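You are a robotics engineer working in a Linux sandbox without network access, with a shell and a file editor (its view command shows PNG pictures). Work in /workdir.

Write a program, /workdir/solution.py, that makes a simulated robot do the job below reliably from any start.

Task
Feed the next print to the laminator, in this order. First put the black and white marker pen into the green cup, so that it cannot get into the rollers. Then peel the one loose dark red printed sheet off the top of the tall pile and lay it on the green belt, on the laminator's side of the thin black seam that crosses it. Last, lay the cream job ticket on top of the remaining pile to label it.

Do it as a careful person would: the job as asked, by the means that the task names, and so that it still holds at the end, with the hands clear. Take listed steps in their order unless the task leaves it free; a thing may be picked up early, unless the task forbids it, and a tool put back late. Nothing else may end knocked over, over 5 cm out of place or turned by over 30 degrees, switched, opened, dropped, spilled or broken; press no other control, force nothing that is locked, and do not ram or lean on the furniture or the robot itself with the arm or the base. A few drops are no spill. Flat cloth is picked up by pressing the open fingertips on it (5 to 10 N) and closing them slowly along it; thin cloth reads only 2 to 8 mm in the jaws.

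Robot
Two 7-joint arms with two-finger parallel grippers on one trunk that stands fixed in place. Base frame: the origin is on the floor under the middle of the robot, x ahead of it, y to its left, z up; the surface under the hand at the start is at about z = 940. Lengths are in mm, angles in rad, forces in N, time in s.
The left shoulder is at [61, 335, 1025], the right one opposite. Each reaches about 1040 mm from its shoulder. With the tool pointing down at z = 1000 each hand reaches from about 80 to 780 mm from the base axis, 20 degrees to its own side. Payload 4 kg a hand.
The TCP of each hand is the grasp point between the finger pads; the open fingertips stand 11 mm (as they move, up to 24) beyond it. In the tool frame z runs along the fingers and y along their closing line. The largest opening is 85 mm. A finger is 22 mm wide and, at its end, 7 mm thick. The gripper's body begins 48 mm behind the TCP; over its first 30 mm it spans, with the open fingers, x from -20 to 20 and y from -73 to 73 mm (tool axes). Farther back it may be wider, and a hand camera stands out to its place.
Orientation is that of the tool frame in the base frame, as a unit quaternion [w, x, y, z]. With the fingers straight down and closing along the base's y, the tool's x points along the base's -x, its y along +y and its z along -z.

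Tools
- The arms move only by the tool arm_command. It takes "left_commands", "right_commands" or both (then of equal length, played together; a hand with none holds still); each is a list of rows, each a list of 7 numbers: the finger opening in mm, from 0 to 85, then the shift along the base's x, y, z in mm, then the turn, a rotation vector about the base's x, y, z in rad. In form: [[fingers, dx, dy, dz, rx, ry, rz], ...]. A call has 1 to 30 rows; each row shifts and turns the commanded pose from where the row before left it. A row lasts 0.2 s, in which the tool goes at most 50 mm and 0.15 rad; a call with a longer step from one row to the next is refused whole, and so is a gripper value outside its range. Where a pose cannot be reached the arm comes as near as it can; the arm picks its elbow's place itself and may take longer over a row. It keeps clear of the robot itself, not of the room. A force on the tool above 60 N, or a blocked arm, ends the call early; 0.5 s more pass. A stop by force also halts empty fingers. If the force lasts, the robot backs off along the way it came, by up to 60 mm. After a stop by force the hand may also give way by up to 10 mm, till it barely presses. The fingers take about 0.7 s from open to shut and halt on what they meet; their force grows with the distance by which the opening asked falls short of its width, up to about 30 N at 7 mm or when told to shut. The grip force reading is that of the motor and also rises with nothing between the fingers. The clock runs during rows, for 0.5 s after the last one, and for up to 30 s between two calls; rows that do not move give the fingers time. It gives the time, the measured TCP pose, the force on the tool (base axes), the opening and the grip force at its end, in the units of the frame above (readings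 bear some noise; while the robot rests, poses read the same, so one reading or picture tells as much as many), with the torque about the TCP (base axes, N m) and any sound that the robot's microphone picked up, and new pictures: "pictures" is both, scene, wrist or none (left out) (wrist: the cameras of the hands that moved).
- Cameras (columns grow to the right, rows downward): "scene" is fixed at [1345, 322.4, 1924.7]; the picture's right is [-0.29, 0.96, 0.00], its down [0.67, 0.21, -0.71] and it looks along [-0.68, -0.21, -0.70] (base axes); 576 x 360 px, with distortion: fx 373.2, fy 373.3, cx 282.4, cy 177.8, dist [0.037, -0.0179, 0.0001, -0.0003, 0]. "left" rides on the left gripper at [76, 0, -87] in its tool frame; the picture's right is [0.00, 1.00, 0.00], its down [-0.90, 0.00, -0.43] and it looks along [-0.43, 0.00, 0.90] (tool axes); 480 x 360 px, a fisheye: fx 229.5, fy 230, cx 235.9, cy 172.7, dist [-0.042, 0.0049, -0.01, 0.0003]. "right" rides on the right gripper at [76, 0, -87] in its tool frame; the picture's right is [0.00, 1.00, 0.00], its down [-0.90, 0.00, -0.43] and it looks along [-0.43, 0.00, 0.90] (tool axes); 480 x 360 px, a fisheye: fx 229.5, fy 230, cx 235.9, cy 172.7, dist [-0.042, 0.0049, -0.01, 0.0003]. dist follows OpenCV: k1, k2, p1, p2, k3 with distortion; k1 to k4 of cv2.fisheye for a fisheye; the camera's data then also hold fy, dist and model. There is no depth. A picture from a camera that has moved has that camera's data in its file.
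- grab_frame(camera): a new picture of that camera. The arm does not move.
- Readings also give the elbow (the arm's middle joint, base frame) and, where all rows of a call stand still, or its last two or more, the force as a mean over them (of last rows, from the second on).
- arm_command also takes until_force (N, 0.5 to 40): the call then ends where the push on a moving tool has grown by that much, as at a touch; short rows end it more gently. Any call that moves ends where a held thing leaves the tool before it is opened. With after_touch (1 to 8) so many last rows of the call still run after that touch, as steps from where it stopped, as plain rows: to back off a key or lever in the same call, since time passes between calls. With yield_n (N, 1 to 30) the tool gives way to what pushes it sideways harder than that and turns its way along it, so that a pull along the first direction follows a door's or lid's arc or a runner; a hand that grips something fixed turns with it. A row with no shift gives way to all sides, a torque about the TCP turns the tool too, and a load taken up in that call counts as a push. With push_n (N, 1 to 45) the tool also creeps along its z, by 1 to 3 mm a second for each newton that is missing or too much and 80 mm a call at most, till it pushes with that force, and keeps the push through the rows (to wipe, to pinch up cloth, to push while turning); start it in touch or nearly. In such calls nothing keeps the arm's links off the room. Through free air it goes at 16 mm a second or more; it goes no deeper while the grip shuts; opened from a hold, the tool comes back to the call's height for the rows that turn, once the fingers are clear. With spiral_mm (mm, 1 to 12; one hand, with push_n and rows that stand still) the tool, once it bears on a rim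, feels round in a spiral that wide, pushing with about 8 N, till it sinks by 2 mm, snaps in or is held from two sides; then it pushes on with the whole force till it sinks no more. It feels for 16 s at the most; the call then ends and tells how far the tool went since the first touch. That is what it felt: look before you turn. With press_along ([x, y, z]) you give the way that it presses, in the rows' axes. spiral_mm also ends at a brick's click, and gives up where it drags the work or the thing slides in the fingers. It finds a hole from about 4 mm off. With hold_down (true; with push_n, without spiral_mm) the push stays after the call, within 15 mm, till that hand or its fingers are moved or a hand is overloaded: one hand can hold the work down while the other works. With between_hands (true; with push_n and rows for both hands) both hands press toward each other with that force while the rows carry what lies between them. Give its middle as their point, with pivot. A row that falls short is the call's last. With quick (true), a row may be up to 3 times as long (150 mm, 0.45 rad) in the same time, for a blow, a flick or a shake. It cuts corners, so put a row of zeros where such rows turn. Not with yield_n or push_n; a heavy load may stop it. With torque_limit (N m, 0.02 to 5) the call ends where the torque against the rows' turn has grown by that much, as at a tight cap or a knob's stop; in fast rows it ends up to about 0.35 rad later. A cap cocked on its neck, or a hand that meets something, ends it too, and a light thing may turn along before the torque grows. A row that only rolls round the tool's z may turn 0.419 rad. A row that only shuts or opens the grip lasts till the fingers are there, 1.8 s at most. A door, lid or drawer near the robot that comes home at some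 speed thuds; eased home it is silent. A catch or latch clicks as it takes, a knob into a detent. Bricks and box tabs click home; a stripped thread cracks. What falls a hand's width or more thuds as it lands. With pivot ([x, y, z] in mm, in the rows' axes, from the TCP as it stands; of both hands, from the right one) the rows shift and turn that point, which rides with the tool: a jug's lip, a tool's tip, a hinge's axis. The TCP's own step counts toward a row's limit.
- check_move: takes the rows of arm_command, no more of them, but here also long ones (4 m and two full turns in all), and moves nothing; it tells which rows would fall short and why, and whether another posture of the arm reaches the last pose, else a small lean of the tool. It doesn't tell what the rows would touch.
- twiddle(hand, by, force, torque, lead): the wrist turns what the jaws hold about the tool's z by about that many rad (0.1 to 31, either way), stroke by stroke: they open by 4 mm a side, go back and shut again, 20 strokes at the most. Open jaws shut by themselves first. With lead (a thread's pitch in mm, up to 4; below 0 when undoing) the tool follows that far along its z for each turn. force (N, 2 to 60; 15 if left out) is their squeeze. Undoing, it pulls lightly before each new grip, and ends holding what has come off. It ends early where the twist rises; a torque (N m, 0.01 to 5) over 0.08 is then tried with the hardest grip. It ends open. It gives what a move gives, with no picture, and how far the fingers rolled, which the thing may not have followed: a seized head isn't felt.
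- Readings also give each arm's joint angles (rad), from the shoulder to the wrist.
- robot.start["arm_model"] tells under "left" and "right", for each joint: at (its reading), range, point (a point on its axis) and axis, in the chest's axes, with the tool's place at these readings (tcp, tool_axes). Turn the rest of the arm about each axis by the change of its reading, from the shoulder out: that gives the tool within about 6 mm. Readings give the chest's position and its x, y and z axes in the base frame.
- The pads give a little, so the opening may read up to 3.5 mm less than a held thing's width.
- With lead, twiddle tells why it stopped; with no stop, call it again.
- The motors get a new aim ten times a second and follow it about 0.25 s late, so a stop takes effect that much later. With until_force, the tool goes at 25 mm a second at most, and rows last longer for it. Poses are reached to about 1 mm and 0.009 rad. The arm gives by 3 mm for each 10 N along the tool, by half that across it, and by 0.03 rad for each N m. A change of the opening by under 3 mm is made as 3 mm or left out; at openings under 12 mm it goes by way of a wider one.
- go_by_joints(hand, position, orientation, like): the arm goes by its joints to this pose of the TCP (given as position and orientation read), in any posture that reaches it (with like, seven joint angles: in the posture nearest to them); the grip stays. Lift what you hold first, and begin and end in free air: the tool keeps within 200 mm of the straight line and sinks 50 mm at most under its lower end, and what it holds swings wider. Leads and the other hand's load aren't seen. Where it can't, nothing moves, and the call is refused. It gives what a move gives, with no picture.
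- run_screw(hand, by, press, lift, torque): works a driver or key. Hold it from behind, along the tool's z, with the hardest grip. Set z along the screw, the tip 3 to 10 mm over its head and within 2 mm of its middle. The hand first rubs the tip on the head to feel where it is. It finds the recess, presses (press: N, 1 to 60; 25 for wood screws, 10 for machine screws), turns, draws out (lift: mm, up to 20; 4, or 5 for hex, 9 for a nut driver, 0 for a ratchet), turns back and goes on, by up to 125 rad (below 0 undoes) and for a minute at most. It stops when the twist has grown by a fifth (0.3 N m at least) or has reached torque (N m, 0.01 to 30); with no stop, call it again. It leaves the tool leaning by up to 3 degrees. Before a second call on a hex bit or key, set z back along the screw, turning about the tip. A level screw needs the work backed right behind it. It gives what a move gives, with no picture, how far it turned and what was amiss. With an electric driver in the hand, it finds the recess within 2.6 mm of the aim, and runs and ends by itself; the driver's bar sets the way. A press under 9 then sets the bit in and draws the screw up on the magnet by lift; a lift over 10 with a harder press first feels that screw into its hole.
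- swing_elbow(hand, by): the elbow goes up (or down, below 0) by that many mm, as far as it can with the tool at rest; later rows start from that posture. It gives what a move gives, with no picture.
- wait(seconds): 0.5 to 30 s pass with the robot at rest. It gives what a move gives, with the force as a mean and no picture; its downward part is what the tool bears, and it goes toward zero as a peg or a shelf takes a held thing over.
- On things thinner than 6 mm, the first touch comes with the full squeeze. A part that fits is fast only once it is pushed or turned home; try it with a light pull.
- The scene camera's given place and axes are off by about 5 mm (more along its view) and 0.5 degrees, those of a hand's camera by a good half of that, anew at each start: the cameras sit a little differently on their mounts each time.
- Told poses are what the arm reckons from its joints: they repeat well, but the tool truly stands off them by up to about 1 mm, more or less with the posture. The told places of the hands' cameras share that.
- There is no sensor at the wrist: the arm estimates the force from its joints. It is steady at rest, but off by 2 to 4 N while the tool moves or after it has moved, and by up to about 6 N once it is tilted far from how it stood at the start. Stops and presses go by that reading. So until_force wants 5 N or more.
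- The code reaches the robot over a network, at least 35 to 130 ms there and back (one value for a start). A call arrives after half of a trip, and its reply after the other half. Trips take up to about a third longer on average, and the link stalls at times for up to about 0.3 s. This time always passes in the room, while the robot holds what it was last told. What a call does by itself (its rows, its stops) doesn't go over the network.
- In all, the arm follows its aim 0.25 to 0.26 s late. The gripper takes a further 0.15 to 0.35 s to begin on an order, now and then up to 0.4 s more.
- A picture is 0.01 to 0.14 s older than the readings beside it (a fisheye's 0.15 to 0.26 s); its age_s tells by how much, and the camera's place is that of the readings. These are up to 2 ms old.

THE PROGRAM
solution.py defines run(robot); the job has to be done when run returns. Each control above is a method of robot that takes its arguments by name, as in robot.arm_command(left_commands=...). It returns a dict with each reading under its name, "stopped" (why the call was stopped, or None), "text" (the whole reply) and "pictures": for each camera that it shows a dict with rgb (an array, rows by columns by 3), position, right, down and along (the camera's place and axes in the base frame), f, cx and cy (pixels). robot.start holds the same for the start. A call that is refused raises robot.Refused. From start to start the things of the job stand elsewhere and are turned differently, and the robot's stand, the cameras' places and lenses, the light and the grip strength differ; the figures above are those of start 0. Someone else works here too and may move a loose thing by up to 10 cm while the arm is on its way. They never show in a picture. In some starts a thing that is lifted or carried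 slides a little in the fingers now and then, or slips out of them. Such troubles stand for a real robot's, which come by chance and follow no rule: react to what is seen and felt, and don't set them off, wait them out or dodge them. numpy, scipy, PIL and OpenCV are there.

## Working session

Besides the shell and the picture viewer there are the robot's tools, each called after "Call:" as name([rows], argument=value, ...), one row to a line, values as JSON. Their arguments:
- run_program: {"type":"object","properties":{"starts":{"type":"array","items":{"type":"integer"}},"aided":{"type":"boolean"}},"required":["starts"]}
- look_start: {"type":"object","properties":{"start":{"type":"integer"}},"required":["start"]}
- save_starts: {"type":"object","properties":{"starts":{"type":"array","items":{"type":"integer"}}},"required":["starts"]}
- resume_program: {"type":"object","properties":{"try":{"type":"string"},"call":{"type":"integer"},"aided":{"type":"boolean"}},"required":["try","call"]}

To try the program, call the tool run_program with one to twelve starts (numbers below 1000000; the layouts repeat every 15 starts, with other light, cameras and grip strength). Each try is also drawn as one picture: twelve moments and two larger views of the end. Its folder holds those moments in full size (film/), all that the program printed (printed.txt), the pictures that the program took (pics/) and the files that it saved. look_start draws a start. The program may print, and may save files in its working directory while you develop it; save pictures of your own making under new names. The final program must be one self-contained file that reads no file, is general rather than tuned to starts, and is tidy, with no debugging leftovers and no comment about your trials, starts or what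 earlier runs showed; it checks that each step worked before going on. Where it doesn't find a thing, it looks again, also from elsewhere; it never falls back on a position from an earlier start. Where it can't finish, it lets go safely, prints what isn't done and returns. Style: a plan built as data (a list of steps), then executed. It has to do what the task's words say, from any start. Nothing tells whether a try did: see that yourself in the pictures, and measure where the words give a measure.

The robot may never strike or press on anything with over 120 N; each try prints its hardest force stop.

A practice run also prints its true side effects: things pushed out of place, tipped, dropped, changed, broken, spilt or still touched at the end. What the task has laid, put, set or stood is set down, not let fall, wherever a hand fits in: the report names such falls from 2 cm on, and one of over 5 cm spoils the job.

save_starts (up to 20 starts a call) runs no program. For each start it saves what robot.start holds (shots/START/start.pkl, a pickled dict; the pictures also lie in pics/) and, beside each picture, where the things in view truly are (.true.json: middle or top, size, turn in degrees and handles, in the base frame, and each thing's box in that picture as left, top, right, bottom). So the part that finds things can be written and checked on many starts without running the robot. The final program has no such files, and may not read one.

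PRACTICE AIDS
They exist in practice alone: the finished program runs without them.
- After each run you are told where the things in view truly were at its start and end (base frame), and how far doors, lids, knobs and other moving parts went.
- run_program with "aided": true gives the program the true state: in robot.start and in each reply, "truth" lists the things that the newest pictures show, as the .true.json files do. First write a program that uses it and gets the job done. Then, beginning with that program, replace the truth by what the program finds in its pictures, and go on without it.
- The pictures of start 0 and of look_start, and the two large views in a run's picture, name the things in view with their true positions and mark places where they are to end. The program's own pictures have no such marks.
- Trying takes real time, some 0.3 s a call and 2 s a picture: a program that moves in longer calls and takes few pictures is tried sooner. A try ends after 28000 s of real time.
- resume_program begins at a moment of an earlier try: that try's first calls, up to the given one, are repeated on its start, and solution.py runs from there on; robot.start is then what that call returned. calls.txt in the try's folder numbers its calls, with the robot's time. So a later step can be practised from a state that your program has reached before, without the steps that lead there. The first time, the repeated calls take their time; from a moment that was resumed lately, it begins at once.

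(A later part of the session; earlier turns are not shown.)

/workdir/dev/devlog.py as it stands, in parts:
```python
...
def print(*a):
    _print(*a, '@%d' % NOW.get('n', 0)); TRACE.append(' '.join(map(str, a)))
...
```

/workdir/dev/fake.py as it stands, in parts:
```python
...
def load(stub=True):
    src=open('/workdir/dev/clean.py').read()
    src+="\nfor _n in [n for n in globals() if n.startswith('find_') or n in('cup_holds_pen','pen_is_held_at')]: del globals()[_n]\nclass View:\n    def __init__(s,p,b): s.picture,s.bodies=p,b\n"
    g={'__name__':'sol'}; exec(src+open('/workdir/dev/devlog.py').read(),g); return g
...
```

```bash
cd /workdir && cat src/d_steps.py 2>/dev/null | head -420 || ls src
```

```text
# ---------------------------------------------------------------- the cell

TRAVEL_Z = 1270.0
HAND_CAMERA = np.array([76.0, 0.0, -87.0])
CLEAR_SIGHT = np.array([-0.21, 0.0, 0.98])
PARKED = {"left": Pose(np.array([300.0, 440.0, 1380.0]), tool_axes(0, 47, 180)),
          "right": Pose(np.array([230.0, -330.0, 1320.0]), tool_axes(10, 48, 180))}
OVERVIEWS = [("right", PARKED["right"]),
             ("left", Pose(np.array([340.0, 130.0, 1300.0]), tool_axes(-20, 48, 180))),
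             ("left", PARKED["left"]),
             ("right", Pose(np.array([350.0, -170.0, 1290.0]), tool_axes(10, 52, 180)))]


class Cell:
    """The robot's link, its two hands, and what is known of the bench."""

    def __init__(self, robot):
        self.robot, self.reply = robot, robot.start
        self.left, self.right = self.hands = Hand(self, "left"), Hand(self, "right")
        self.solids = {"mast": Solid.post([0, 0], 28, 1800)}
        self.pile = self.belt = self.bench_edge = None
        self.cup = self.pen = self.sheet = self.ticket = None
        self.surveyed = self.pen_in_cup = False

    def call(self, control, **arguments):
        try:
            self.reply = getattr(self.robot, control)(**arguments)
        except self.robot.Refused as refusal:
            raise Trouble(f"{control} was refused: {refusal}") from refusal

    def park(self, hand):
        if np.linalg.norm(hand.pose.position - PARKED[hand.side].position) > 20:
            hand.enter([PARKED[hand.side]])

    def look(self, hand):
        hand.send([np.zeros(6)], pictures="wrist")
        return View(self.reply["pictures"][hand.side], np.concatenate([each.body() for each in self.hands]))

    def look_at(self, hand, point, distance, steepest):
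        """A view of a point from this far, at most this many degrees off the vertical."""
        axes = [tool_axes(hand.outward(point) + swing, dip, roll)
                for swing, dip, roll in itertools.product((0, -40, 40), (90, 75, 60, 45, 30), (0, 90, -90, 180))]
        axes = [each for each in axes if -(each @ CLEAR_SIGHT)[2] > np.cos(np.radians(steepest))]
        axes.sort(key=lambda each: Rotation.from_matrix(each @ hand.pose.axes.T).magnitude())
        poses = [Pose.placing(HAND_CAMERA + distance * CLEAR_SIGHT, point, each) for each in axes]
        pose = hand.choose(poses, lambda pose: [pose])
        if pose is None:
            raise Trouble(f"the {hand.side} hand has no place to look from")
        hand.enter([pose])
        return self.look(hand)

    def spot(self, finder, views, area):
        """What a finder sees of an area in these views, or None."""
        return finder(views, area, self.solids.get("pile"))

    def seek(self, name, finder, hand, areas, views=()):
        """Find a thing in the views at hand, else in new ones of the areas' middles and corners."""
        for area in areas if views else []:
            found = self.spot(finder, views, area)
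            if found:
                return found
        for corner, area in itertools.product(((0, 0), (-1, -1), (1, 1), (1, -1), (-1, 1)), areas):
            point = area.middle.point(*np.multiply(corner, np.maximum(np.divide(area.span, 2), 70)))
            try:
                found = self.spot(finder, [self.look_at(hand, point, 420, 50)], area)
            except Trouble:
                continue
            if found:
                return found
        raise Trouble(f"the {name} is not to be seen")

    def belt_area(self):
        return Area(Place(self.belt.point(170, BELT_WIDTH / 2), self.belt.heading), (400, BELT_WIDTH / 2 + 20))

    def bench_area(self):
        return Area(Place(self.belt.point(60, -260), self.belt.heading), (310, 290))

    def pile_area(self):
        return Area(self.pile, SHEET_SIZE / 2 + 20)

    def note_cup(self, cup):
        self.cup = cup
        self.solids["cup"] = Solid.post(cup.centre, CUP_RIM + 2, BENCH_Z + CUP_HEIGHT)

    def drag(self, hand, thing, stops, spots, opening, finder=None):
        """Slide a flat thing under two fingertips through a series of places.

        The fingertips press on one of the spots, given in the thing's own axes.
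        With a finder, the thing is looked at once more from just above it.
        """
        def route(candidate):
            spot, swing, dip, roll = candidate
            target = thing.point(*spot)
            press = touching(target, tool_axes(hand.outward(target) + swing, dip, roll), opening)
            slides = [press.carried(thing, stop) for stop in stops]
            return [press.shifted(70 * UP), press] + slides + [slides[-1].shifted(70 * UP)]

        choice = hand.choose(itertools.product(spots, (0, 40, -40), (75, 90, 60), (180, 0)), route, opening)
        if choice is None:
            raise Trouble(f"the {hand.side} hand cannot slide it from there")
        hand.enter(route(choice), opening)
        if finder:
            seen = self.spot(finder, [self.look(hand)], Area(thing, (60, 60)))
            if seen is None or not seen.near(thing, 25, 15, 180):
                raise Trouble("it no longer lies where it was seen")
            thing = seen.facing(thing.heading)
        _, press, *slides, _ = route(choice)
        hand.feel_down(press)
        hand.slide(slides)


def touching(target, axes, opening):
    """The pose with these axes whose fingertips' lowest edge is at the target."""
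    side = 0.0 if abs(axes[2, 0]) < 0.05 else -np.sign(axes[2, 0])
    return Pose.placing([side * PAD_HALF_WIDTH, 0, tip_reach(opening)], target, axes)


def lies_within(thing, size, frame, ahead, left):
    """Whether all corners of a flat thing are within these ranges of a place's own axes."""
    corners = frame.local(thing.corners(size))[:, :2]
    return bool(np.all((corners > [ahead[0], left[0]]) & (corners < [ahead[1], left[1]])))


# ---------------------------------------------------------------- the survey

def raise_hands(cell):
    for hand in cell.hands:
        hand.rise(TRAVEL_Z)


def map_bench(cell):
    """Find the things on the bench, and set up the room that the arms keep clear of."""
    robot = place_at(0, 0, 0)
    cell.solids.update(bench=Solid.box(robot, (100, 2000), (-2000, 2000), PILE_Z + 20),
                       laminator=Solid.box(robot, (830, 2000), (-2000, 2000), BENCH_Z + 800))
    views = {"left": [], "right": []}
    for side, pose in OVERVIEWS:
        hand = getattr(cell, side)
        hand.enter([pose])
        views[side].append(cell.look(hand))
    every = views["left"] + views["right"]

    def seek_right(name, finder, area, views=views["right"]):
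        return cell.seek(name, finder, cell.right, [area], views)

    left_side = Area(place_at(600, 420, PILE_Z), (220, 220))
    cell.pile = cell.sheet = pile = cell.seek("pile", find_sheet, cell.left, [left_side], views["left"][-1:])
    cell.solids["pile"] = Solid.box(pile, (-262, 295), (-188, 188), PILE_Z)
    beside_pile = Place(pile.point(-170, -SHEET_SIZE[1] / 2 - BELT_WIDTH), pile.heading).at_height(BENCH_Z)
    cell.belt = belt = seek_right("belt's seam", find_seam, Area(beside_pile, (80, 70)))
    cell.bench_edge = seek_right("bench's edge", find_bench_edge, Area(Place(belt.point(-250), belt.heading), (50, 0)))
    beside_belt = Area(Place(belt.point(120, -150), belt.heading), (250, 230))
    bottle = seek_right("bottle", find_bottle, beside_belt, every)
    cell.note_cup(seek_right("cup", find_cup, beside_belt, every))
    cell.pen = cell.spot(find_pen, every, cell.belt_area())
    cell.solids.update(
        bench=Solid.box(cell.bench_edge, (0, 2000), (-2000, 2000), BENCH_Z),
        bottle=Solid.post(bottle.centre, BOTTLE_RADIUS + 2, BENCH_Z + BOTTLE_HEIGHT - 45),
        bottle_neck=Solid.post(bottle.centre, BOTTLE_CAP_RADIUS + 6, BENCH_Z + BOTTLE_HEIGHT),
        small_things=Solid.box(belt, (300, 700), (-900, -55), BENCH_Z + 33),
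        spray_and_lever=Solid.box(belt, (480, 700), (-900, -45), BENCH_Z + 275),
        laminator=Solid.box(belt, (640, 1200), (-900, 900), BENCH_Z + 800))
    cell.surveyed = True


def bench_is_mapped(cell):
    return cell.surveyed


# ---------------------------------------------------------------- the pen

PEN_BITE, PEN_LEAN = 20.0, 11.0


class PenGrip(namedtuple("PenGrip", "along swing dip roll opening")):
    """A grip that far from the pen's middle, with the tool's heading swung from the pen's by that much."""

    def route(self, pen):
        """Hover, touch and lift."""
        axes = tool_axes(pen.heading + self.swing, self.dip, self.roll)
        press = touching(pen.point(self.along, 0, -PEN_RADIUS), axes, self.opening)
        return [press.shifted(60 * UP), press, press.shifted(70 * UP)]

    def held(self, pen):
        """The pen's place once the shutting fingers have turned it parallel to their pads."""
        heading = pen.heading + wrap(self.swing, 180)
        return Place(pen.point(self.along) - self.along * toward(heading), heading)


# Slanting grips on the pen's very end, from which it can be stood upright.
END_GRIPS = [PenGrip(PEN_BITE - PEN_LENGTH / 2, 0, 40, 180, 46), PenGrip(PEN_LENGTH / 2 - PEN_BITE, 180, 40, 180, 46)]
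MIDDLE_GRIPS = [PenGrip(0, end + askew, dip, roll, 46 + 0.6 * abs(askew))
                for askew in (0, -22, 22, -45, 45) for dip, roll in ((90, 0), (70, 180), (70, 0), (50, 180), (35, 180))
                for end in (0, 180)]


def choose_end_grip(cell):
    return cell.right.choose(END_GRIPS, lambda grip: grip.route(cell.pen), END_GRIPS[0].opening)


def locate_pen(cell):
    if cell.pen is None:
        cell.park(cell.left)
        cell.pen = cell.seek("pen", find_pen, cell.right, [cell.belt_area(), cell.bench_area()])


def pick_pen(cell, hand, grip, route):
    """Hover over the pen at the start of a route, look at it closely, and lift it."""
    expected, cell.pen = cell.pen, None
    hand.enter(route, grip.opening)
    pen = cell.spot(find_pen, [cell.look(hand)], Area(expected, (130, 130)))
    if pen is None or not pen.near(expected, 20, 12):
        cell.pen = pen
        raise Trouble("the pen no longer lies where it was seen")
    _, press, lifted = grip.route(pen)
    hand.feel_down(press, 5)
    advance = tip_reach(2 * PEN_RADIUS) - tip_reach(grip.opening)
    hand.move([hand.pose.shifted(1.5 * UP - advance * press.axes[:, 2])])
    hand.grip(PEN_WIDTH)
    line = np.array([grip.held(pen).point(share * PEN_LENGTH / 2) for share in np.linspace(-1, 1, 7)])
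    hand.load = np.c_[(line - hand.pose.position) @ hand.pose.axes, np.full(len(line), PEN_RADIUS + 3)]
    hand.way_back = [lifted, hand.pose]
    hand.move([lifted], 20)
    return pen


def bring_pen_into_reach(cell):
    """Lay the pen down anew if neither of its ends can be taken as it lies."""
    if choose_end_grip(cell):
        return
    spot = cell.belt.point(90, 170, PEN_RADIUS)

    def route(candidate, pen):
        grip, skew = candidate
        hover, press, lifted = grip.route(pen)
        held = grip.held(pen)
        goal = Place(spot, cell.right.outward(spot) + skew).facing(held.heading)
        above = lifted.carried(held, goal)
        return [hover, press, lifted, above, press.carried(held, goal), above]

    for hand, other in ((cell.right, cell.left), (cell.left, cell.right)):
        cell.park(other)
        choice = hand.choose(itertools.product(MIDDLE_GRIPS, (0, -25)), lambda each: route(each, cell.pen), 70, 0.3)
        if choice:
            break
    else:
        cell.pen = None
        raise Trouble("neither hand can reach the pen")
    grip = choice[0]
    *_, above, down, away = route(choice, pick_pen(cell, hand, grip, route(choice, cell.pen)))
    hand.move([above], 25)
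    hand.feel_down(down.shifted((tip_reach(2 * PEN_RADIUS) - tip_reach(grip.opening)) * -down.axes[:, 2] + 1.5 * UP))
    hand.release(40)
    hand.move([away])
    cell.pen = cell.spot(find_pen, [cell.look(hand)], Area(Place(spot, 0), (80, 80)))
    cell.park(cell.left)
    locate_pen(cell)


def take_pen(cell):
    """Lift the pen by one of its ends."""
    grip = choose_end_grip(cell)
    if grip is None:
        raise Trouble("neither end of the pen can be taken")
    pick_pen(cell, cell.right, grip, grip.route(cell.pen))


def cup_stands_still(cell, view):
    """Look for the cup in a view, and tell whether it is where it was."""
    expected = cell.cup
    seen = cell.spot(find_cup, [view], Area(expected, (130, 130)))
    if seen:
        cell.note_cup(seen)
    return seen is not None and seen.distance(expected) < 15


def locate_cup(cell):
    cell.note_cup(cell.seek("cup", find_cup, cell.right, [Area(cell.cup, (150, 150))], [cell.look(cell.right)]))


def stand_pen_in_cup(cell):
    """Turn the pen upright over the cup, lower it to the bottom and let it lean there."""
    hand = cell.right
    near, tip = sorted(hand.load[[0, -1], :3], key=np.linalg.norm)
    slant = np.degrees(np.arctan2(*(tip - near)[[0, 2]]))
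    swings = sorted(range(-165, 181, 15), key=abs)

    def route(candidate):
        height, swing = candidate
        cup = Place(cell.cup.centre, hand.outward(cell.cup.centre) + swing)
        axes = tool_axes(cup.heading, 90 - slant + PEN_LEAN)
        stops = [cup.point(0, 0, CUP_HEIGHT + 25), cup.point(-3, 0, 80), cup.point(-10, 0, CUP_FLOOR + height)]
        poses = [Pose.placing(tip, stop, axes) for stop in stops]
        return poses + [poses[-1].shifted(70 * UP)]

    for _ in range(4):
        choices = (hand.choose([(height, swing) for swing in swings], route, 20, 0.4) for height in (9, 22, 36))
        choice = next(filter(None, choices), None)
        if choice is None:
            raise Trouble("there is no way into the cup")
        hand.enter(route(choice))
        view = cell.look(hand)
        if not pen_is_held_at(view, *hand.pose.point(hand.load[[0, -1], :3])):
            raise Trouble("the pen has slid in the fingers")
        if cup_stands_still(cell, view):
            above, halfway, *_ = route(choice)
            hand.move([above, halfway], 20)
            if cup_stands_still(cell, cell.look(hand)):
                break
            hand.move([above], 20)
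        locate_cup(cell)
    else:
        raise Trouble("the cup does not stay in one place")
    *_, bottom, away = route(choice)
    hand.feel_toward(bottom, 5)
    hand.release(28)
    hand.move([away], 15)


def look_into_cup(cell):
    for _ in range(3):
        expected = cell.cup
        view = cell.look_at(cell.right, expected.point(up=CUP_HEIGHT), 230, 35)
        cell.note_cup(cell.seek("cup", find_cup, cell.right, [Area(expected, (150, 150))], [view]))
        if cell.cup.distance(expected) < 25:
            cell.pen_in_cup = cup_holds_pen(view, cell.cup)
            return


def pen_is_in_cup(cell):
    return cell.pen_in_cup


# ---------------------------------------------------------------- the papers

PAPER_OPENING, EDGE_GAP = 30.0, 11.0


def take_by_faces(hand, route):
    """Move the open fingers above and below an overhanging edge, and shut them."""
    hand.enter(route, PAPER_OPENING)
    if hand.feel_toward(route[1], 5, 7):
        if np.linalg.norm(hand.pose.position - route[1].position) > 15:
            hand.move(route[:1], 15)
            raise Trouble("the fingers met something in front of the paper")
        hand.move([hand.pose.shifted(-4 * route[1].axes[:, 2])])
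    try:
        hand.grip(PAPER_WIDTH)
    except Trouble:
        let_paper_go(hand, PAPER_OPENING, route[:1])
        raise


def let_paper_go(hand, opening, route):
    hand.release(opening)
    hand.move(route, 15)


# ---------------------------------------------------------------- the sheet

SHEET_OVERHANG = 48.0
# Share of the way to the belt, height above the belt, and slope of the held edge.
PEEL = [(0.0, 260, 20), (0.39, 250, 10), (0.69, 180, 5), (0.84, 140, 25), (0.98, 72, 38), (1.0, 45, 42)]


def sheet_goal(cell):
    return Place(cell.belt.point(SHEET_SIZE[0] / 2 + 48, BELT_WIDTH / 2), cell.belt.heading)


def slide_sheet_over_edge(cell):
    """With the left fingertips, slide the top sheet until its side overhangs the belt."""
    goal = Place(cell.pile.point(0, -SHEET_OVERHANG), cell.pile.heading)
    for slides_left in (3, 2, 1, 0):
        cell.park(cell.left)
        cell.sheet = cell.seek("sheet", find_sheet, cell.left, [Area(goal, (150, 170))], [cell.look(cell.left)])
        ahead, left, _ = goal.local(cell.sheet.centre)
        if abs(ahead) < 40 and -18 < left < 10 and abs(cell.sheet.heading - goal.heading) < 6:
            cell.park(cell.left)
            return
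        if slides_left:
            cell.drag(cell.left, cell.sheet, [goal], [(-10, 0), (-60, 0), (-110, 0)], 68)
    raise Trouble("the sheet does not slide with the fingers")


def peel_sheet_onto_belt(cell):
    """Take the overhanging side, raise it off the pile, and draw the sheet down across the belt."""
    hand, sheet = cell.right, cell.sheet
    # The trailing part drags on the pile, which leaves the sheet short of the hand's aim and turned.
    goal = Place(sheet_goal(cell).point(4, 4), cell.belt.heading - 2)

    def route(candidate):
        steep, along, skew, roll = candidate
        overhang = -cell.pile.local(sheet.point(along))[1]
        depth = min(overhang - EDGE_GAP, 37) - tip_reach(0)
        hold = Pose(sheet.point(along, depth - SHEET_SIZE[1] / 2), tool_axes(sheet.heading + 90 + skew, 5, roll))
        end = hold.carried(sheet, goal).shifted(9 * steep * toward(goal.heading + 90))
        poses = [hold.shifted(-60 * hold.axes[:, 2] * [1, 1, 0]), hold]
        for share, height, slope in PEEL:
            position = hold.position + share * (end.position - hold.position)
            slope *= 1 + (steep - 1) * share
            axes = turn(toward(goal.heading), -slope) @ turn(UP, share * (goal.heading - sheet.heading)) @ hold.axes
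            poses.append(Pose(np.r_[position[:2], BENCH_Z + height], axes))
        back = poses[-1].shifted(-42 * poses[-1].axes[:, 2])
        return poses + [back, back.shifted(30 * UP + 15 * toward(goal.heading + 120))]

    candidates = itertools.product((1.0, 1.3), (0, 50, -50, -100), (-15, 0, -30), (-90, 90))
    choice = hand.choose(candidates, route, PAPER_OPENING, 0.15)
    if choice is None:
        raise Trouble("there is no way from the pile to the belt")
    poses = route(choice)
    take_by_faces(hand, poses)
    hand.move(poses[2:-2], 15)
    let_paper_go(hand, 18, poses[-2:])


def look_at_belt(cell):
    goal = sheet_goal(cell)
    for ahead, left in ((-60, 0), (-150, -80)):
        view = cell.look_at(cell.right, goal.point(ahead, left), 480, 40)
        seen = cell.spot(find_sheet, [view], Area(goal, (200, 220)))
```

```bash
cd /workdir && ls runs/018_start40/pics | sed -n 1,200p | tr '\n' ' '; echo; ls shots | tr '\n' ' '; echo; python3 - <<'E'
import json,glob
for f in sorted(glob.glob('shots/*/pics/000_scene.true.json')):
    d=json.load(open(f))
    items = d if isinstance(d,list) else d.get('truth',d)
    out=[]
    for it in (items if isinstance(items,list) else items.items()):
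        s=json.dumps(it)
        if 'goal' in s and 'pen' in s: out.append(s[:200])
    print(f,out)
E
```

```text
000_left.json 000_left.png 000_right.json 000_right.png 000_scene.json 000_scene.png 006_right.json 006_right.png 011_left.json 011_left.png 015_left.json 015_left.png 017_right.json 017_right.png 023_right.json 023_right.png 036_right.json 036_right.png 040_right.json 040_right.png 053_right.json 053_right.png 055_right.json 055_right.png 060_right.json 060_right.png 076_right.json 076_right.png 079_right.json 079_right.png 083_right.json 083_right.png 096_right.json 096_right.png 099_right.json 099_right.png 105_right.json 105_right.png 118_right.json 118_right.png 122_right.json 122_right.png 137_right.json 137_right.png 139_right.json 139_right.png 142_right.json 142_right.png 156_right.json 156_right.png 158_right.json 158_right.png 161_right.json 161_right.png 171_right.json 171_right.png 173_right.json 173_right.png 179_right.json 179_right.png 180_left.json 180_left.png 190_left.json 190_left.png 204_right.json 204_right.png 206_right.json 206_right.png 209_right.json 209_right.png 217_right.json 217_right.png 232_left.json 232_left.png 235_left.json 235_left.png 242_left.json 242_left.png 
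0 1 10 11 12 13 14 2 3 4 5 6 7 8 9 
shots/0/pics/000_scene.true.json []
shots/1/pics/000_scene.true.json []
shots/10/pics/000_scene.true.json []
shots/11/pics/000_scene.true.json []
shots/12/pics/000_scene.true.json []
shots/13/pics/000_scene.true.json []
shots/14/pics/000_scene.true.json []
shots/2/pics/000_scene.true.json []
shots/3/pics/000_scene.true.json []
shots/4/pics/000_scene.true.json []
shots/5/pics/000_scene.true.json []
shots/6/pics/000_scene.true.json []
shots/7/pics/000_scene.true.json []
shots/8/pics/000_scene.true.json []
shots/9/pics/000_scene.true.json []
```

Call:
run_program(starts=[29,45,47,48,49,50])

```text
start 29: the program ran to its end; ended at 229 s after 109 calls; force stops 0; side effects: none; picture: runs/019_start29/film.png
truly, at the start (base frame, mm): marker pen middle [715.0, -61.0, 949.0], turned -153.0 degrees; green plastic cup middle [503.0, -287.0, 1015.0], turned 15.0 degrees; printed sheet middle [576.0, 398.0, 1161.0], its own corners [[321.0, 590.0, 1161.0], [311.0, 220.0, 1160.0], [831.0, 206.0, 1160.0], [841.0, 576.0, 1161.0]], 100% lying open; feed belt top [710.0, 9.0, 940.0], turned -90.0 degrees; job ticket middle [300.0, -280.0, 940.0], its own corners [[232.0, -220.0, 940.0], [221.0, -324.0, 940.0], [368.0, -340.0, 940.0], [379.0, -236.0, 940.0]], 100% lying open; top print stack top [576.0, 398.0, 1160.0], turned -90.0 degrees; bottle cap middle [495.0, -385.0, 1168.0], turned -90.0 degrees; water bottle middle [495.0, -385.0, 1056.0], turned -90.0 degrees; emergency stop middle [282.0, 499.0, 969.0], slid to 0.0 (shut 0.0, open 7.0); speed knob middle [286.0, 566.0, 950.0], turned to 0.0 degrees (shut -135.0, open 135.0); green start button middle [343.0, 566.0, 955.0], slid to -0.0 (shut 0.0, open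 5.0); red stop button middle [343.0, 509.0, 955.0], slid to -0.0 (shut 0.0, open 5.0); paper slip middle [259.0, 338.0, 940.0], its own corners [[254.0, 358.0, 940.0], [254.0, 318.0, 940.0], [265.0, 318.0, 940.0], [265.0, 358.0, 940.0]], 100% lying open; stack of printed sheets middle [578.0, 398.0, 1144.0], turned -91.0 degrees; flattened black plastic bag middle [522.0, -600.0, 943.0], its own corners [[407.0, -517.0, 940.0], [437.0, -710.0, 948.0], [638.0, -683.0, 940.0], [608.0, -490.0, 948.0]], 97% lying open; stack of printed sheets middle [606.0, 394.0, 1113.0], turned -90.0 degrees
truly, at the end (base frame, mm): marker pen middle [517.0, -287.0, 1011.0], turned 2.0 degrees; green plastic cup middle [503.0, -287.0, 1015.0], turned 15.0 degrees; printed sheet middle [719.0, 4.0, 940.0], its own corners [[461.0, 192.0, 940.0], [457.0, -178.0, 940.0], [977.0, -184.0, 940.0], [981.0, 186.0, 940.0]], 100% lying open; feed belt top [710.0, 9.0, 940.0], turned -90.0 degrees; job ticket middle [555.0, 400.0, 1161.0], its own corners [[471.0, 365.0, 1160.0], [560.0, 309.0, 1160.0], [639.0, 434.0, 1161.0], [551.0, 490.0, 1161.0]], 100% lying open; top print stack top [576.0, 398.0, 1160.0], turned -90.0 degrees; bottle cap middle [495.0, -385.0, 1168.0], turned -90.0 degrees; stack of printed sheets middle [578.0, 398.0, 1144.0], turned -91.0 degrees; water bottle middle [495.0, -385.0, 1056.0], turned -90.0 degrees; stack of printed sheets middle [606.0, 394.0, 1113.0], turned -90.0 degrees; emergency stop middle [282.0, 499.0, 969.0], slid to 0.0 (shut 0.0, open 7.0); stack of printed sheets middle [609.0, 393.0, 1081.0], turned -90.0 degrees; green start button middle [343.0, 566.0, 955.0], slid to -0.0 (shut 0.0, open 5.0); speed knob middle [286.0, 566.0, 950.0],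 turned to 0.0 degrees (shut -135.0, open 135.0)
truly, parts that move: emergency stop slides from 0 (shut) to 7 (open) mm: 0 at the start, 0 to 0 on the way, 0 at the end; speed knob turns from -135 (shut) to 135 (open) degrees: 0 at the start, 0 to 0 on the way, 0 at the end; green start button slides from 0 (shut) to 5 (open) mm: -0 at the start, -0 to -0 on the way, -0 at the end; red stop button slides from 0 (shut) to 5 (open) mm: -0 at the start, -0 to -0 on the way, -0 at the end; conveyor belt slides from -3 (shut) to 3 (open) mm: 0 at the start, 0 to 0 on the way, 0 at the end; spray bottle trigger turns from 0 (shut) to 20 (open) degrees: -0 at the start, -0 to -0 on the way, -0 at the end; roller guard turns from 0 (shut) to 110 (open) degrees: -0 at the start, -0 to -0 on the way, -0 at the end; pressure lever turns from 0 (shut) to 55 (open) degrees: -0 at the start, -0 to -0 on the way, -0 at the end
While trying to put the marker pen into the cup: stopped in row 5 (right hand): the held thing left the tool; the commanded pose is now the measured one
Done.

start 45: the program ran to its end; ended at 208 s after 89 calls; force stops 0; side effects: none; picture: runs/019_start45/film.png
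truly, at the start (base frame, mm): marker pen middle [593.0, -3.0, 949.0], turned 15.0 degrees; green plastic cup middle [465.0, -203.0, 1015.0], turned 24.0 degrees; printed sheet middle [576.0, 448.0, 1161.0], its own corners [[321.0, 640.0, 1161.0], [311.0, 270.0, 1160.0], [831.0, 256.0, 1160.0], [841.0, 626.0, 1161.0]], 100% lying open; feed belt top [710.0, 59.0, 940.0], turned -90.0 degrees; job ticket middle [300.0, -230.0, 940.0], its own corners [[232.0, -170.0, 940.0], [221.0, -274.0, 940.0], [368.0, -290.0, 940.0], [379.0, -186.0, 940.0]], 100% lying open; top print stack top [576.0, 448.0, 1160.0], turned -90.0 degrees; bottle cap middle [495.0, -335.0, 1168.0], turned -90.0 degrees; water bottle middle [495.0, -335.0, 1056.0], turned -90.0 degrees; stack of printed sheets middle [606.0, 444.0, 1113.0], turned -90.0 degrees; stack of printed sheets middle [609.0, 443.0, 1081.0], turned -90.0 degrees; stack of printed sheets middle [578.0, 448.0, 1144.0], turned -91.0 degrees; waste paper pad middle [582.0, 382.0, 953.0], turned -90.0 degrees; stack of printed sheets middle [608.0, 444.0, 1049.0], turned -90.0 degrees; waste paper pad middle [572.0, 406.0, 966.0], turned -91.0 degrees; stack of printed sheets middle [606.0, 443.0, 1017.0], turned -90.0 degrees; stack of printed sheets middle [604.0, 444.0, 986.0], turned -90.0 degrees
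truly, at the end (base frame, mm): marker pen middle [473.0, -192.0, 1011.0], turned -130.0 degrees; green plastic cup middle [465.0, -203.0, 1015.0], turned 23.0 degrees; printed sheet middle [704.0, 65.0, 940.0], its own corners [[439.0, 243.0, 940.0], [449.0, -127.0, 940.0], [969.0, -113.0, 940.0], [959.0, 257.0, 940.0]], 100% lying open; feed belt top [710.0, 59.0, 940.0], turned -90.0 degrees; job ticket middle [557.0, 446.0, 1161.0], its own corners [[472.0, 413.0, 1160.0], [560.0, 355.0, 1160.0], [642.0, 479.0, 1161.0], [554.0, 537.0, 1161.0]], 100% lying open; top print stack top [576.0, 448.0, 1160.0], turned -90.0 degrees; bottle cap middle [495.0, -335.0, 1168.0], turned -90.0 degrees; stack of printed sheets middle [578.0, 448.0, 1144.0], turned -91.0 degrees; water bottle middle [495.0, -335.0, 1056.0], turned -90.0 degrees; stack of printed sheets middle [606.0, 444.0, 1113.0], turned -90.0 degrees; emergency stop middle [282.0, 549.0, 969.0], slid to 0.0 (shut 0.0, open 7.0); stack of printed sheets middle [609.0, 443.0, 1081.0], turned -90.0 degrees; paper slip middle [259.0, 388.0, 940.0], its own corners [[254.0, 408.0, 940.0], [254.0, 368.0, 940.0], [265.0, 368.0, 940.0], [265.0, 408.0, 940.0]], 100% lying open
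truly, parts that move: emergency stop slides from 0 (shut) to 7 (open) mm: 0 at the start, 0 to 0 on the way, 0 at the end; conveyor belt slides from -3 (shut) to 3 (open) mm: 0 at the start, 0 to 0 on the way, 0 at the end; spray bottle trigger turns from 0 (shut) to 20 (open) degrees: -0 at the start, -0 to -0 on the way, -0 at the end; roller guard turns from 0 (shut) to 110 (open) degrees: -0 at the start, -0 to -0 on the way, -0 at the end; pressure lever turns from 0 (shut) to 55 (open) degrees: -0 at the start, -0 to -0 on the way, -0 at the end
Done.

start 47: the program ran to its end; ended at 230 s after 106 calls; force stops 0; side effects: none; picture: runs/019_start47/film.png
truly, at the start (base frame, mm): marker pen middle [668.0, 98.0, 949.0], turned -61.0 degrees; green plastic cup middle [528.0, -189.0, 1015.0], turned -85.0 degrees; printed sheet middle [576.0, 448.0, 1161.0], its own corners [[321.0, 640.0, 1161.0], [311.0, 270.0, 1160.0], [831.0, 256.0, 1160.0], [841.0, 626.0, 1161.0]], 100% lying open; feed belt top [710.0, 59.0, 940.0], turned -90.0 degrees; job ticket middle [300.0, -230.0, 940.0], its own corners [[232.0, -170.0, 940.0], [221.0, -274.0, 940.0], [368.0, -290.0, 940.0], [379.0, -186.0, 940.0]], 100% lying open; top print stack top [576.0, 448.0, 1160.0], turned -90.0 degrees; bottle cap middle [495.0, -335.0, 1168.0], turned -90.0 degrees; water bottle middle [495.0, -335.0, 1056.0], turned -90.0 degrees; stack of printed sheets middle [606.0, 444.0, 1113.0], turned -90.0 degrees; stack of printed sheets middle [609.0, 443.0, 1081.0], turned -90.0 degrees; stack of printed sheets middle [578.0, 448.0, 1144.0], turned -91.0 degrees; waste paper pad middle [582.0, 382.0, 953.0], turned -90.0 degrees; stack of printed sheets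 middle [608.0, 444.0, 1049.0], turned -90.0 degrees; waste paper pad middle [572.0, 406.0, 966.0], turned -91.0 degrees; stack of printed sheets middle [606.0, 443.0, 1017.0], turned -90.0 degrees; stack of printed sheets middle [604.0, 444.0, 986.0], turned -90.0 degrees
truly, at the end (base frame, mm): marker pen middle [539.0, -185.0, 1011.0], turned 31.0 degrees; green plastic cup middle [528.0, -189.0, 1015.0], turned -85.0 degrees; printed sheet middle [709.0, 59.0, 940.0], its own corners [[445.0, 238.0, 940.0], [454.0, -132.0, 940.0], [974.0, -120.0, 940.0], [965.0, 250.0, 940.0]], 100% lying open; feed belt top [710.0, 59.0, 940.0], turned -90.0 degrees; job ticket middle [554.0, 449.0, 1161.0], its own corners [[469.0, 417.0, 1160.0], [556.0, 358.0, 1160.0], [639.0, 481.0, 1161.0], [552.0, 539.0, 1161.0]], 100% lying open; top print stack top [576.0, 448.0, 1160.0], turned -90.0 degrees; bottle cap middle [495.0, -335.0, 1168.0], turned -90.0 degrees; stack of printed sheets middle [578.0, 448.0, 1144.0], turned -91.0 degrees; water bottle middle [495.0, -335.0, 1056.0], turned -90.0 degrees; stack of printed sheets middle [606.0, 444.0, 1113.0], turned -90.0 degrees; emergency stop middle [282.0, 549.0, 969.0], slid to 0.0 (shut 0.0, open 7.0); stack of printed sheets middle [609.0, 443.0, 1081.0], turned -90.0 degrees; paper slip middle [259.0, 388.0, 940.0], its own corners [[254.0, 408.0, 940.0], [254.0, 368.0, 940.0], [265.0, 368.0, 940.0], [265.0, 408.0, 940.0]], 100% lying open
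truly, parts that move: emergency stop slides from 0 (shut) to 7 (open) mm: 0 at the start, 0 to 0 on the way, 0 at the end; conveyor belt slides from -3 (shut) to 3 (open) mm: 0 at the start, 0 to 0 on the way, 0 at the end; spray bottle trigger turns from 0 (shut) to 20 (open) degrees: -0 at the start, -0 to -0 on the way, -0 at the end; pressure lever turns from 0 (shut) to 55 (open) degrees: -0 at the start, -0 to -0 on the way, -0 at the end; roller guard turns from 0 (shut) to 110 (open) degrees: -0 at the start, -0 to -0 on the way, -0 at the end
Done.

start 48: the program ran to its end; ended at 250 s after 127 calls; force stops 0; side effects: none; picture: runs/019_start48/film.png
truly, at the start (base frame, mm): marker pen middle [666.0, 119.0, 949.0], turned -75.0 degrees; green plastic cup middle [526.0, -236.0, 1015.0], turned -113.0 degrees; printed sheet middle [576.0, 398.0, 1161.0], its own corners [[321.0, 590.0, 1161.0], [311.0, 220.0, 1160.0], [831.0, 206.0, 1160.0], [841.0, 576.0, 1161.0]], 100% lying open; feed belt top [710.0, 9.0, 940.0], turned -90.0 degrees; job ticket middle [300.0, -280.0, 940.0], its own corners [[232.0, -220.0, 940.0], [221.0, -324.0, 940.0], [368.0, -340.0, 940.0], [379.0, -236.0, 940.0]], 100% lying open; top print stack top [576.0, 398.0, 1160.0], turned -90.0 degrees; bottle cap middle [495.0, -385.0, 1168.0], turned -90.0 degrees; water bottle middle [495.0, -385.0, 1056.0], turned -90.0 degrees; emergency stop middle [282.0, 499.0, 969.0], slid to 0.0 (shut 0.0, open 7.0); speed knob middle [286.0, 566.0, 950.0], turned to 0.0 degrees (shut -135.0, open 135.0); green start button middle [343.0, 566.0, 955.0], slid to -0.0 (shut 0.0, open 5.0); red stop button middle [343.0, 509.0, 955.0], slid to -0.0 (shut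 0.0, open 5.0); paper slip middle [259.0, 338.0, 940.0], its own corners [[254.0, 358.0, 940.0], [254.0, 318.0, 940.0], [265.0, 318.0, 940.0], [265.0, 358.0, 940.0]], 100% lying open; stack of printed sheets middle [578.0, 398.0, 1144.0], turned -91.0 degrees; flattened black plastic bag middle [522.0, -600.0, 943.0], its own corners [[407.0, -517.0, 940.0], [437.0, -710.0, 948.0], [638.0, -683.0, 940.0], [608.0, -490.0, 948.0]], 97% lying open; stack of printed sheets middle [606.0, 394.0, 1113.0], turned -90.0 degrees
truly, at the end (base frame, mm): marker pen middle [539.0, -234.0, 1011.0], turned 23.0 degrees; green plastic cup middle [526.0, -236.0, 1015.0], turned -113.0 degrees; printed sheet middle [716.0, 10.0, 940.0], its own corners [[452.0, 189.0, 940.0], [461.0, -181.0, 940.0], [980.0, -169.0, 940.0], [972.0, 201.0, 940.0]], 100% lying open; feed belt top [710.0, 9.0, 940.0], turned -90.0 degrees; job ticket middle [554.0, 398.0, 1161.0], its own corners [[470.0, 365.0, 1160.0], [558.0, 307.0, 1160.0], [638.0, 431.0, 1161.0], [551.0, 489.0, 1161.0]], 100% lying open; top print stack top [576.0, 398.0, 1160.0], turned -90.0 degrees; bottle cap middle [495.0, -385.0, 1168.0], turned -90.0 degrees; stack of printed sheets middle [578.0, 398.0, 1144.0], turned -91.0 degrees; water bottle middle [495.0, -385.0, 1056.0], turned -90.0 degrees; stack of printed sheets middle [606.0, 394.0, 1113.0], turned -90.0 degrees; emergency stop middle [282.0, 499.0, 969.0], slid to 0.0 (shut 0.0, open 7.0); stack of printed sheets middle [609.0, 393.0, 1081.0], turned -90.0 degrees; green start button middle [343.0, 566.0, 955.0], slid to -0.0 (shut 0.0, open 5.0); speed knob middle [286.0, 566.0, 950.0], turned to 0.0 degrees (shut -135.0, open 135.0)
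truly, parts that move: emergency stop slides from 0 (shut) to 7 (open) mm: 0 at the start, 0 to 0 on the way, 0 at the end; speed knob turns from -135 (shut) to 135 (open) degrees: 0 at the start, 0 to 0 on the way, 0 at the end; green start button slides from 0 (shut) to 5 (open) mm: -0 at the start, -0 to -0 on the way, -0 at the end; red stop button slides from 0 (shut) to 5 (open) mm: -0 at the start, -0 to -0 on the way, -0 at the end; conveyor belt slides from -3 (shut) to 3 (open) mm: 0 at the start, 0 to 0 on the way, 0 at the end; spray bottle trigger turns from 0 (shut) to 20 (open) degrees: -0 at the start, -0 to -0 on the way, -0 at the end; roller guard turns from 0 (shut) to 110 (open) degrees: -0 at the start, -0 to -0 on the way, -0 at the end; pressure lever turns from 0 (shut) to 55 (open) degrees: -0 at the start, -0 to -0 on the way, -0 at the end
While trying to put the marker pen into the cup: stopped in row 5 (right hand): the held thing left the tool; the commanded pose is now the measured one
Done.

start 49: the program ran to its end; ended at 226 s after 93 calls; force stops 0; side effects: none; picture: runs/019_start49/film.png
truly, at the start (base frame, mm): marker pen middle [655.0, 110.0, 949.0], turned -4.0 degrees; green plastic cup middle [452.0, -219.0, 1015.0], turned 156.0 degrees; printed sheet middle [576.0, 448.0, 1161.0], its own corners [[321.0, 640.0, 1161.0], [311.0, 270.0, 1160.0], [831.0, 255.0, 1160.0], [841.0, 625.0, 1161.0]], 100% lying open; feed belt top [710.0, 59.0, 940.0], turned -90.0 degrees; job ticket middle [300.0, -230.0, 940.0], its own corners [[232.0, -170.0, 940.0], [221.0, -274.0, 940.0], [368.0, -290.0, 940.0], [379.0, -186.0, 940.0]], 100% lying open; top print stack top [576.0, 448.0, 1160.0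], turned -90.0 degrees; bottle cap middle [495.0, -335.0, 1168.0], turned -90.0 degrees; water bottle middle [495.0, -335.0, 1056.0], turned -90.0 degrees; stack of printed sheets middle [606.0, 444.0, 1113.0], turned -90.0 degrees; stack of printed sheets middle [609.0, 443.0, 1081.0], turned -90.0 degrees; stack of printed sheets middle [578.0, 448.0, 1144.0], turned -91.0 degrees; waste paper pad middle [582.0, 382.0, 953.0], turned -90.0 degrees; stack of printed sheets middle [608.0, 444.0, 1049.0], turned -90.0 degrees; waste paper pad middle [572.0, 406.0, 966.0], turned -91.0 degrees; stack of printed sheets middle [606.0, 443.0, 1017.0], turned -90.0 degrees; stack of printed sheets middle [604.0, 444.0, 986.0], turned -90.0 degrees
truly, at the end (base frame, mm): marker pen middle [463.0, -223.0, 1011.0], turned 166.0 degrees; green plastic cup middle [452.0, -219.0, 1015.0], turned 156.0 degrees; printed sheet middle [705.0, 59.0, 940.0], its own corners [[443.0, 240.0, 940.0], [448.0, -130.0, 940.0], [968.0, -123.0, 940.0], [963.0, 247.0, 940.0]], 100% lying open; feed belt top [710.0, 59.0, 940.0], turned -90.0 degrees; job ticket middle [555.0, 447.0, 1161.0], its own corners [[470.0, 416.0, 1160.0], [557.0, 356.0, 1160.0], [641.0, 478.0, 1161.0], [554.0, 538.0, 1161.0]], 100% lying open; top print stack top [576.0, 448.0, 1160.0], turned -90.0 degrees; bottle cap middle [495.0, -335.0, 1168.0], turned -90.0 degrees; stack of printed sheets middle [578.0, 448.0, 1144.0], turned -91.0 degrees; water bottle middle [495.0, -335.0, 1056.0], turned -90.0 degrees; stack of printed sheets middle [606.0, 444.0, 1113.0], turned -90.0 degrees; emergency stop middle [282.0, 549.0, 969.0], slid to 0.0 (shut 0.0, open 7.0); stack of printed sheets middle [609.0, 443.0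, 1081.0], turned -90.0 degrees; paper slip middle [259.0, 388.0, 940.0], its own corners [[254.0, 408.0, 940.0], [254.0, 368.0, 940.0], [265.0, 368.0, 940.0], [265.0, 408.0, 940.0]], 100% lying open
truly, parts that move: emergency stop slides from 0 (shut) to 7 (open) mm: 0 at the start, 0 to 0 on the way, 0 at the end; spray bottle trigger turns from 0 (shut) to 20 (open) degrees: -0 at the start, -0 to -0 on the way, -0 at the end; conveyor belt slides from -3 (shut) to 3 (open) mm: 0 at the start, 0 to 0 on the way, -0 at the end; roller guard turns from 0 (shut) to 110 (open) degrees: -0 at the start, -0 to -0 on the way, -0 at the end; pressure lever turns from 0 (shut) to 55 (open) degrees: -0 at the start, -0 to -0 on the way, -0 at the end
Done.

start 50: the program ran to its end; ended at 200 s after 89 calls; force stops 0; side effects: none; picture: runs/019_start50/film.png
truly, at the start (base frame, mm): marker pen middle [590.0, -32.0, 949.0], turned 139.0 degrees; green plastic cup middle [633.0, -354.0, 1015.0], turned -129.0 degrees; printed sheet middle [576.0, 448.0, 1161.0], its own corners [[321.0, 640.0, 1161.0], [311.0, 270.0, 1160.0], [831.0, 256.0, 1160.0], [841.0, 626.0, 1161.0]], 100% lying open; feed belt top [710.0, 59.0, 940.0], turned -90.0 degrees; job ticket middle [300.0, -230.0, 940.0], its own corners [[232.0, -170.0, 940.0], [221.0, -274.0, 940.0], [368.0, -290.0, 940.0], [379.0, -186.0, 940.0]], 100% lying open; top print stack top [576.0, 448.0, 1160.0], turned -90.0 degrees; bottle cap middle [495.0, -335.0, 1168.0], turned -90.0 degrees; water bottle middle [495.0, -335.0, 1056.0], turned -90.0 degrees; stack of printed sheets middle [606.0, 444.0, 1113.0], turned -90.0 degrees; stack of printed sheets middle [609.0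, 443.0, 1081.0], turned -90.0 degrees; stack of printed sheets middle [578.0, 448.0, 1144.0], turned -91.0 degrees; waste paper pad middle [582.0, 382.0, 953.0], turned -90.0 degrees; stack of printed sheets middle [608.0, 444.0, 1049.0], turned -90.0 degrees; waste paper pad middle [572.0, 406.0, 966.0], turned -91.0 degrees; stack of printed sheets middle [606.0, 443.0, 1017.0], turned -90.0 degrees; stack of printed sheets middle [604.0, 444.0, 986.0], turned -90.0 degrees
truly, at the end (base frame, mm): marker pen middle [645.0, -352.0, 1011.0], turned 27.0 degrees; green plastic cup middle [633.0, -354.0, 1015.0], turned -129.0 degrees; printed sheet middle [715.0, 67.0, 940.0], its own corners [[455.0, 252.0, 940.0], [454.0, -118.0, 940.0], [974.0, -119.0, 940.0], [975.0, 251.0, 940.0]], 100% lying open; feed belt top [710.0, 59.0, 940.0], turned -90.0 degrees; job ticket middle [553.0, 447.0, 1161.0], its own corners [[470.0, 412.0, 1160.0], [559.0, 357.0, 1160.0], [637.0, 482.0, 1161.0], [548.0, 538.0, 1161.0]], 100% lying open; top print stack top [576.0, 448.0, 1160.0], turned -90.0 degrees; bottle cap middle [495.0, -335.0, 1168.0], turned -90.0 degrees; stack of printed sheets middle [578.0, 448.0, 1144.0], turned -91.0 degrees; water bottle middle [495.0, -335.0, 1056.0], turned -90.0 degrees; stack of printed sheets middle [606.0, 444.0, 1113.0], turned -90.0 degrees; emergency stop middle [282.0, 549.0, 969.0], slid to 0.0 (shut 0.0, open 7.0); stack of printed sheets middle [609.0, 443.0, 1081.0], turned -90.0 degrees; paper slip middle [259.0, 388.0, 940.0], its own corners [[254.0, 408.0, 940.0], [254.0, 368.0, 940.0], [265.0, 368.0, 940.0], [265.0, 408.0, 940.0]], 100% lying open
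truly, parts that move: emergency stop slides from 0 (shut) to 7 (open) mm: 0 at the start, 0 to 0 on the way, 0 at the end; conveyor belt slides from -3 (shut) to 3 (open) mm: -0 at the start, -0 to -0 on the way, 0 at the end; spray bottle trigger turns from 0 (shut) to 20 (open) degrees: -0 at the start, -0 to -0 on the way, -0 at the end; main switch turns from 0 (shut) to 90 (open) degrees: 90 at the start, 90 to 90 on the way, 90 at the end; roller guard turns from 0 (shut) to 110 (open) degrees: -0 at the start, -0 to -0 on the way, -0 at the end; pressure lever turns from 0 (shut) to 55 (open) degrees: -0 at the start, -0 to -0 on the way, -0 at the end
Done.
```

```bash
cd /workdir && md5sum solution.py runs/018_start*/solution.py runs/019_start*/solution.py | awk '{print $1}' | sort | uniq -c
for d in runs/018_start* runs/019_start*; do echo "$d slips=$(grep -c 'held thing left' $d/printed.txt) other=$(grep -v 'held thing left' $d/printed.txt | tr '\n' '|')"; done
echo; grep -h 'held thing left' runs/018_start*/printed.txt runs/019_start*/printed.txt | cut -d: -f1 | sort | uniq -c
echo; grep -nE "open\(|pickle|imwrite|np\.save|np\.load|truth|debug|TODO|trial|start [0-9]" solution.py; echo "--- imports"; grep -nE "^(import|from) " solution.py; echo "--- tail"; tail -75 solution.py
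python3 - <<'E'
from PIL import Image, ImageDraw
import glob
ds=sorted(glob.glob('runs/019_start*'))
ims=[]
for d in ds:
    f=sorted(glob.glob(d+'/film/*'))
    print(d,[x.split('/')[-1] for x in f][-4:])
    im=Image.open(d+'/film.png').convert('RGB').crop((960,400,1280,600)).resize((640,400),Image.LANCZOS)
    ImageDraw.Draw(im).text((5,385),d,fill='yellow')
    ims.append(im)
W=Image.new('RGB',(1280,1200))
for i,im in enumerate(ims): W.paste(im,((i%2)*640,(i//2)*400))
W.save('/tmp/ends_019.png')
E
```

```text
     15 92c04c3873bbbda7701ba1022dd6c24d
runs/018_start38 slips=1 other=Done.|
runs/018_start39 slips=3 other=Done.|
runs/018_start40 slips=5 other=Done.|
runs/018_start41 slips=0 other=Done.|
runs/018_start42 slips=1 other=Done.|
runs/018_start43 slips=0 other=Done.|
runs/018_start44 slips=0 other=Done.|
runs/018_start46 slips=0 other=Done.|
runs/019_start29 slips=1 other=Done.|
runs/019_start45 slips=0 other=Done.|
runs/019_start47 slips=0 other=Done.|
runs/019_start48 slips=1 other=Done.|
runs/019_start49 slips=0 other=Done.|
runs/019_start50 slips=0 other=Done.|

     12 While trying to put the marker pen into the cup

--- imports
7:import contextlib
8:import itertools
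9:from collections import namedtuple
11:import cv2
12:import numpy as np
13:from scipy.spatial.transform import Rotation
--- tail

def ticket_is_clear_of_edges(cell):
    ahead, left = np.outer(SHEET_SIZE / 2 - 15, [-1, 1])
    return ticket_is_on_pile(cell) and lies_within(cell.ticket, TICKET_SIZE, cell.pile, ahead, left)


# ---------------------------------------------------------------- the plan

def put_down(hand):
    """Set down what a hand holds, where it was taken or else on what is below, and open the fingers."""
    if hand.holding:
        with contextlib.suppress(Trouble):
            if hand.way_back:
                hand.enter(hand.way_back)
        with contextlib.suppress(Trouble):
            hand.feel_toward(Pose(np.r_[hand.pose.position[:2], BENCH_Z + 20], hand.pose.axes), 8)
    hand.release(max(hand.opening, 28))


def free_hands(cell):
    for hand in cell.hands:
        with contextlib.suppress(Trouble):
            put_down(hand)
        with contextlib.suppress(Trouble):
            hand.rise(min(hand.pose.position[2] + 70, TRAVEL_Z))
    for hand in cell.hands:
        with contextlib.suppress(Trouble):
            cell.park(hand)


# A step's actions are followed by its inspection, and repeated until its aim holds.
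# The plan ends at a vital step whose aim is not reached.
Step = namedtuple("Step", "aim actions inspection holds attempts vital")

PLAN = [
    Step("survey the bench",
         [raise_hands], map_bench, bench_is_mapped, attempts=2, vital=True),
    Step("put the marker pen into the cup",
         [locate_pen, bring_pen_into_reach, take_pen, stand_pen_in_cup], look_into_cup, pen_is_in_cup,
         attempts=20, vital=True),
    Step("peel the printed sheet off the pile onto the belt",
         [slide_sheet_over_edge, peel_sheet_onto_belt], look_at_belt, sheet_is_off_pile, attempts=4, vital=True),
    Step("have the sheet lie wholly on the belt, beyond the seam",
         [square_sheet], look_at_belt, sheet_is_beyond_seam, attempts=4, vital=False),
    Step("lay the job ticket on the pile",
         [slide_ticket_over_edge, carry_ticket_to_pile], look_at_pile, ticket_is_on_pile, attempts=5, vital=True),
    Step("slide the ticket clear of the pile's edges",
         [centre_ticket], look_at_pile, ticket_is_clear_of_edges, attempts=3, vital=False),
]


def carry_out(cell, step):
    for _ in range(step.attempts):
        if step.holds(cell):
            break
        for actions in (step.actions, [step.inspection]):
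            try:
                for action in actions:
                    action(cell)
            except Trouble as trouble:
                print(f"While trying to {step.aim}: {trouble}")
                free_hands(cell)
    return step.holds(cell)


def run(robot):
    cell = Cell(robot)
    undone = list(PLAN)
    for step in PLAN:
        if carry_out(cell, step):
            undone.remove(step)
        elif step.vital:
            break
    free_hands(cell)
    print("Not done: " + "; ".join(step.aim for step in undone) if undone else "Done.")
runs/019_start29 ['08_148s.png', '09_178s.png', '10_198s.png', '11_229s.png']
runs/019_start45 ['08_135s.png', '09_159s.png', '10_178s.png', '11_208s.png']
runs/019_start47 ['08_140s.png', '09_171s.png', '10_197s.png', '11_230s.png']
runs/019_start48 ['08_165s.png', '09_185s.png', '10_221s.png', '11_250s.png']
runs/019_start49 ['08_146s.png', '09_177s.png', '10_198s.png', '11_226s.png']
runs/019_start50 ['08_134s.png', '09_152s.png', '10_181s.png', '11_200s.png']
```

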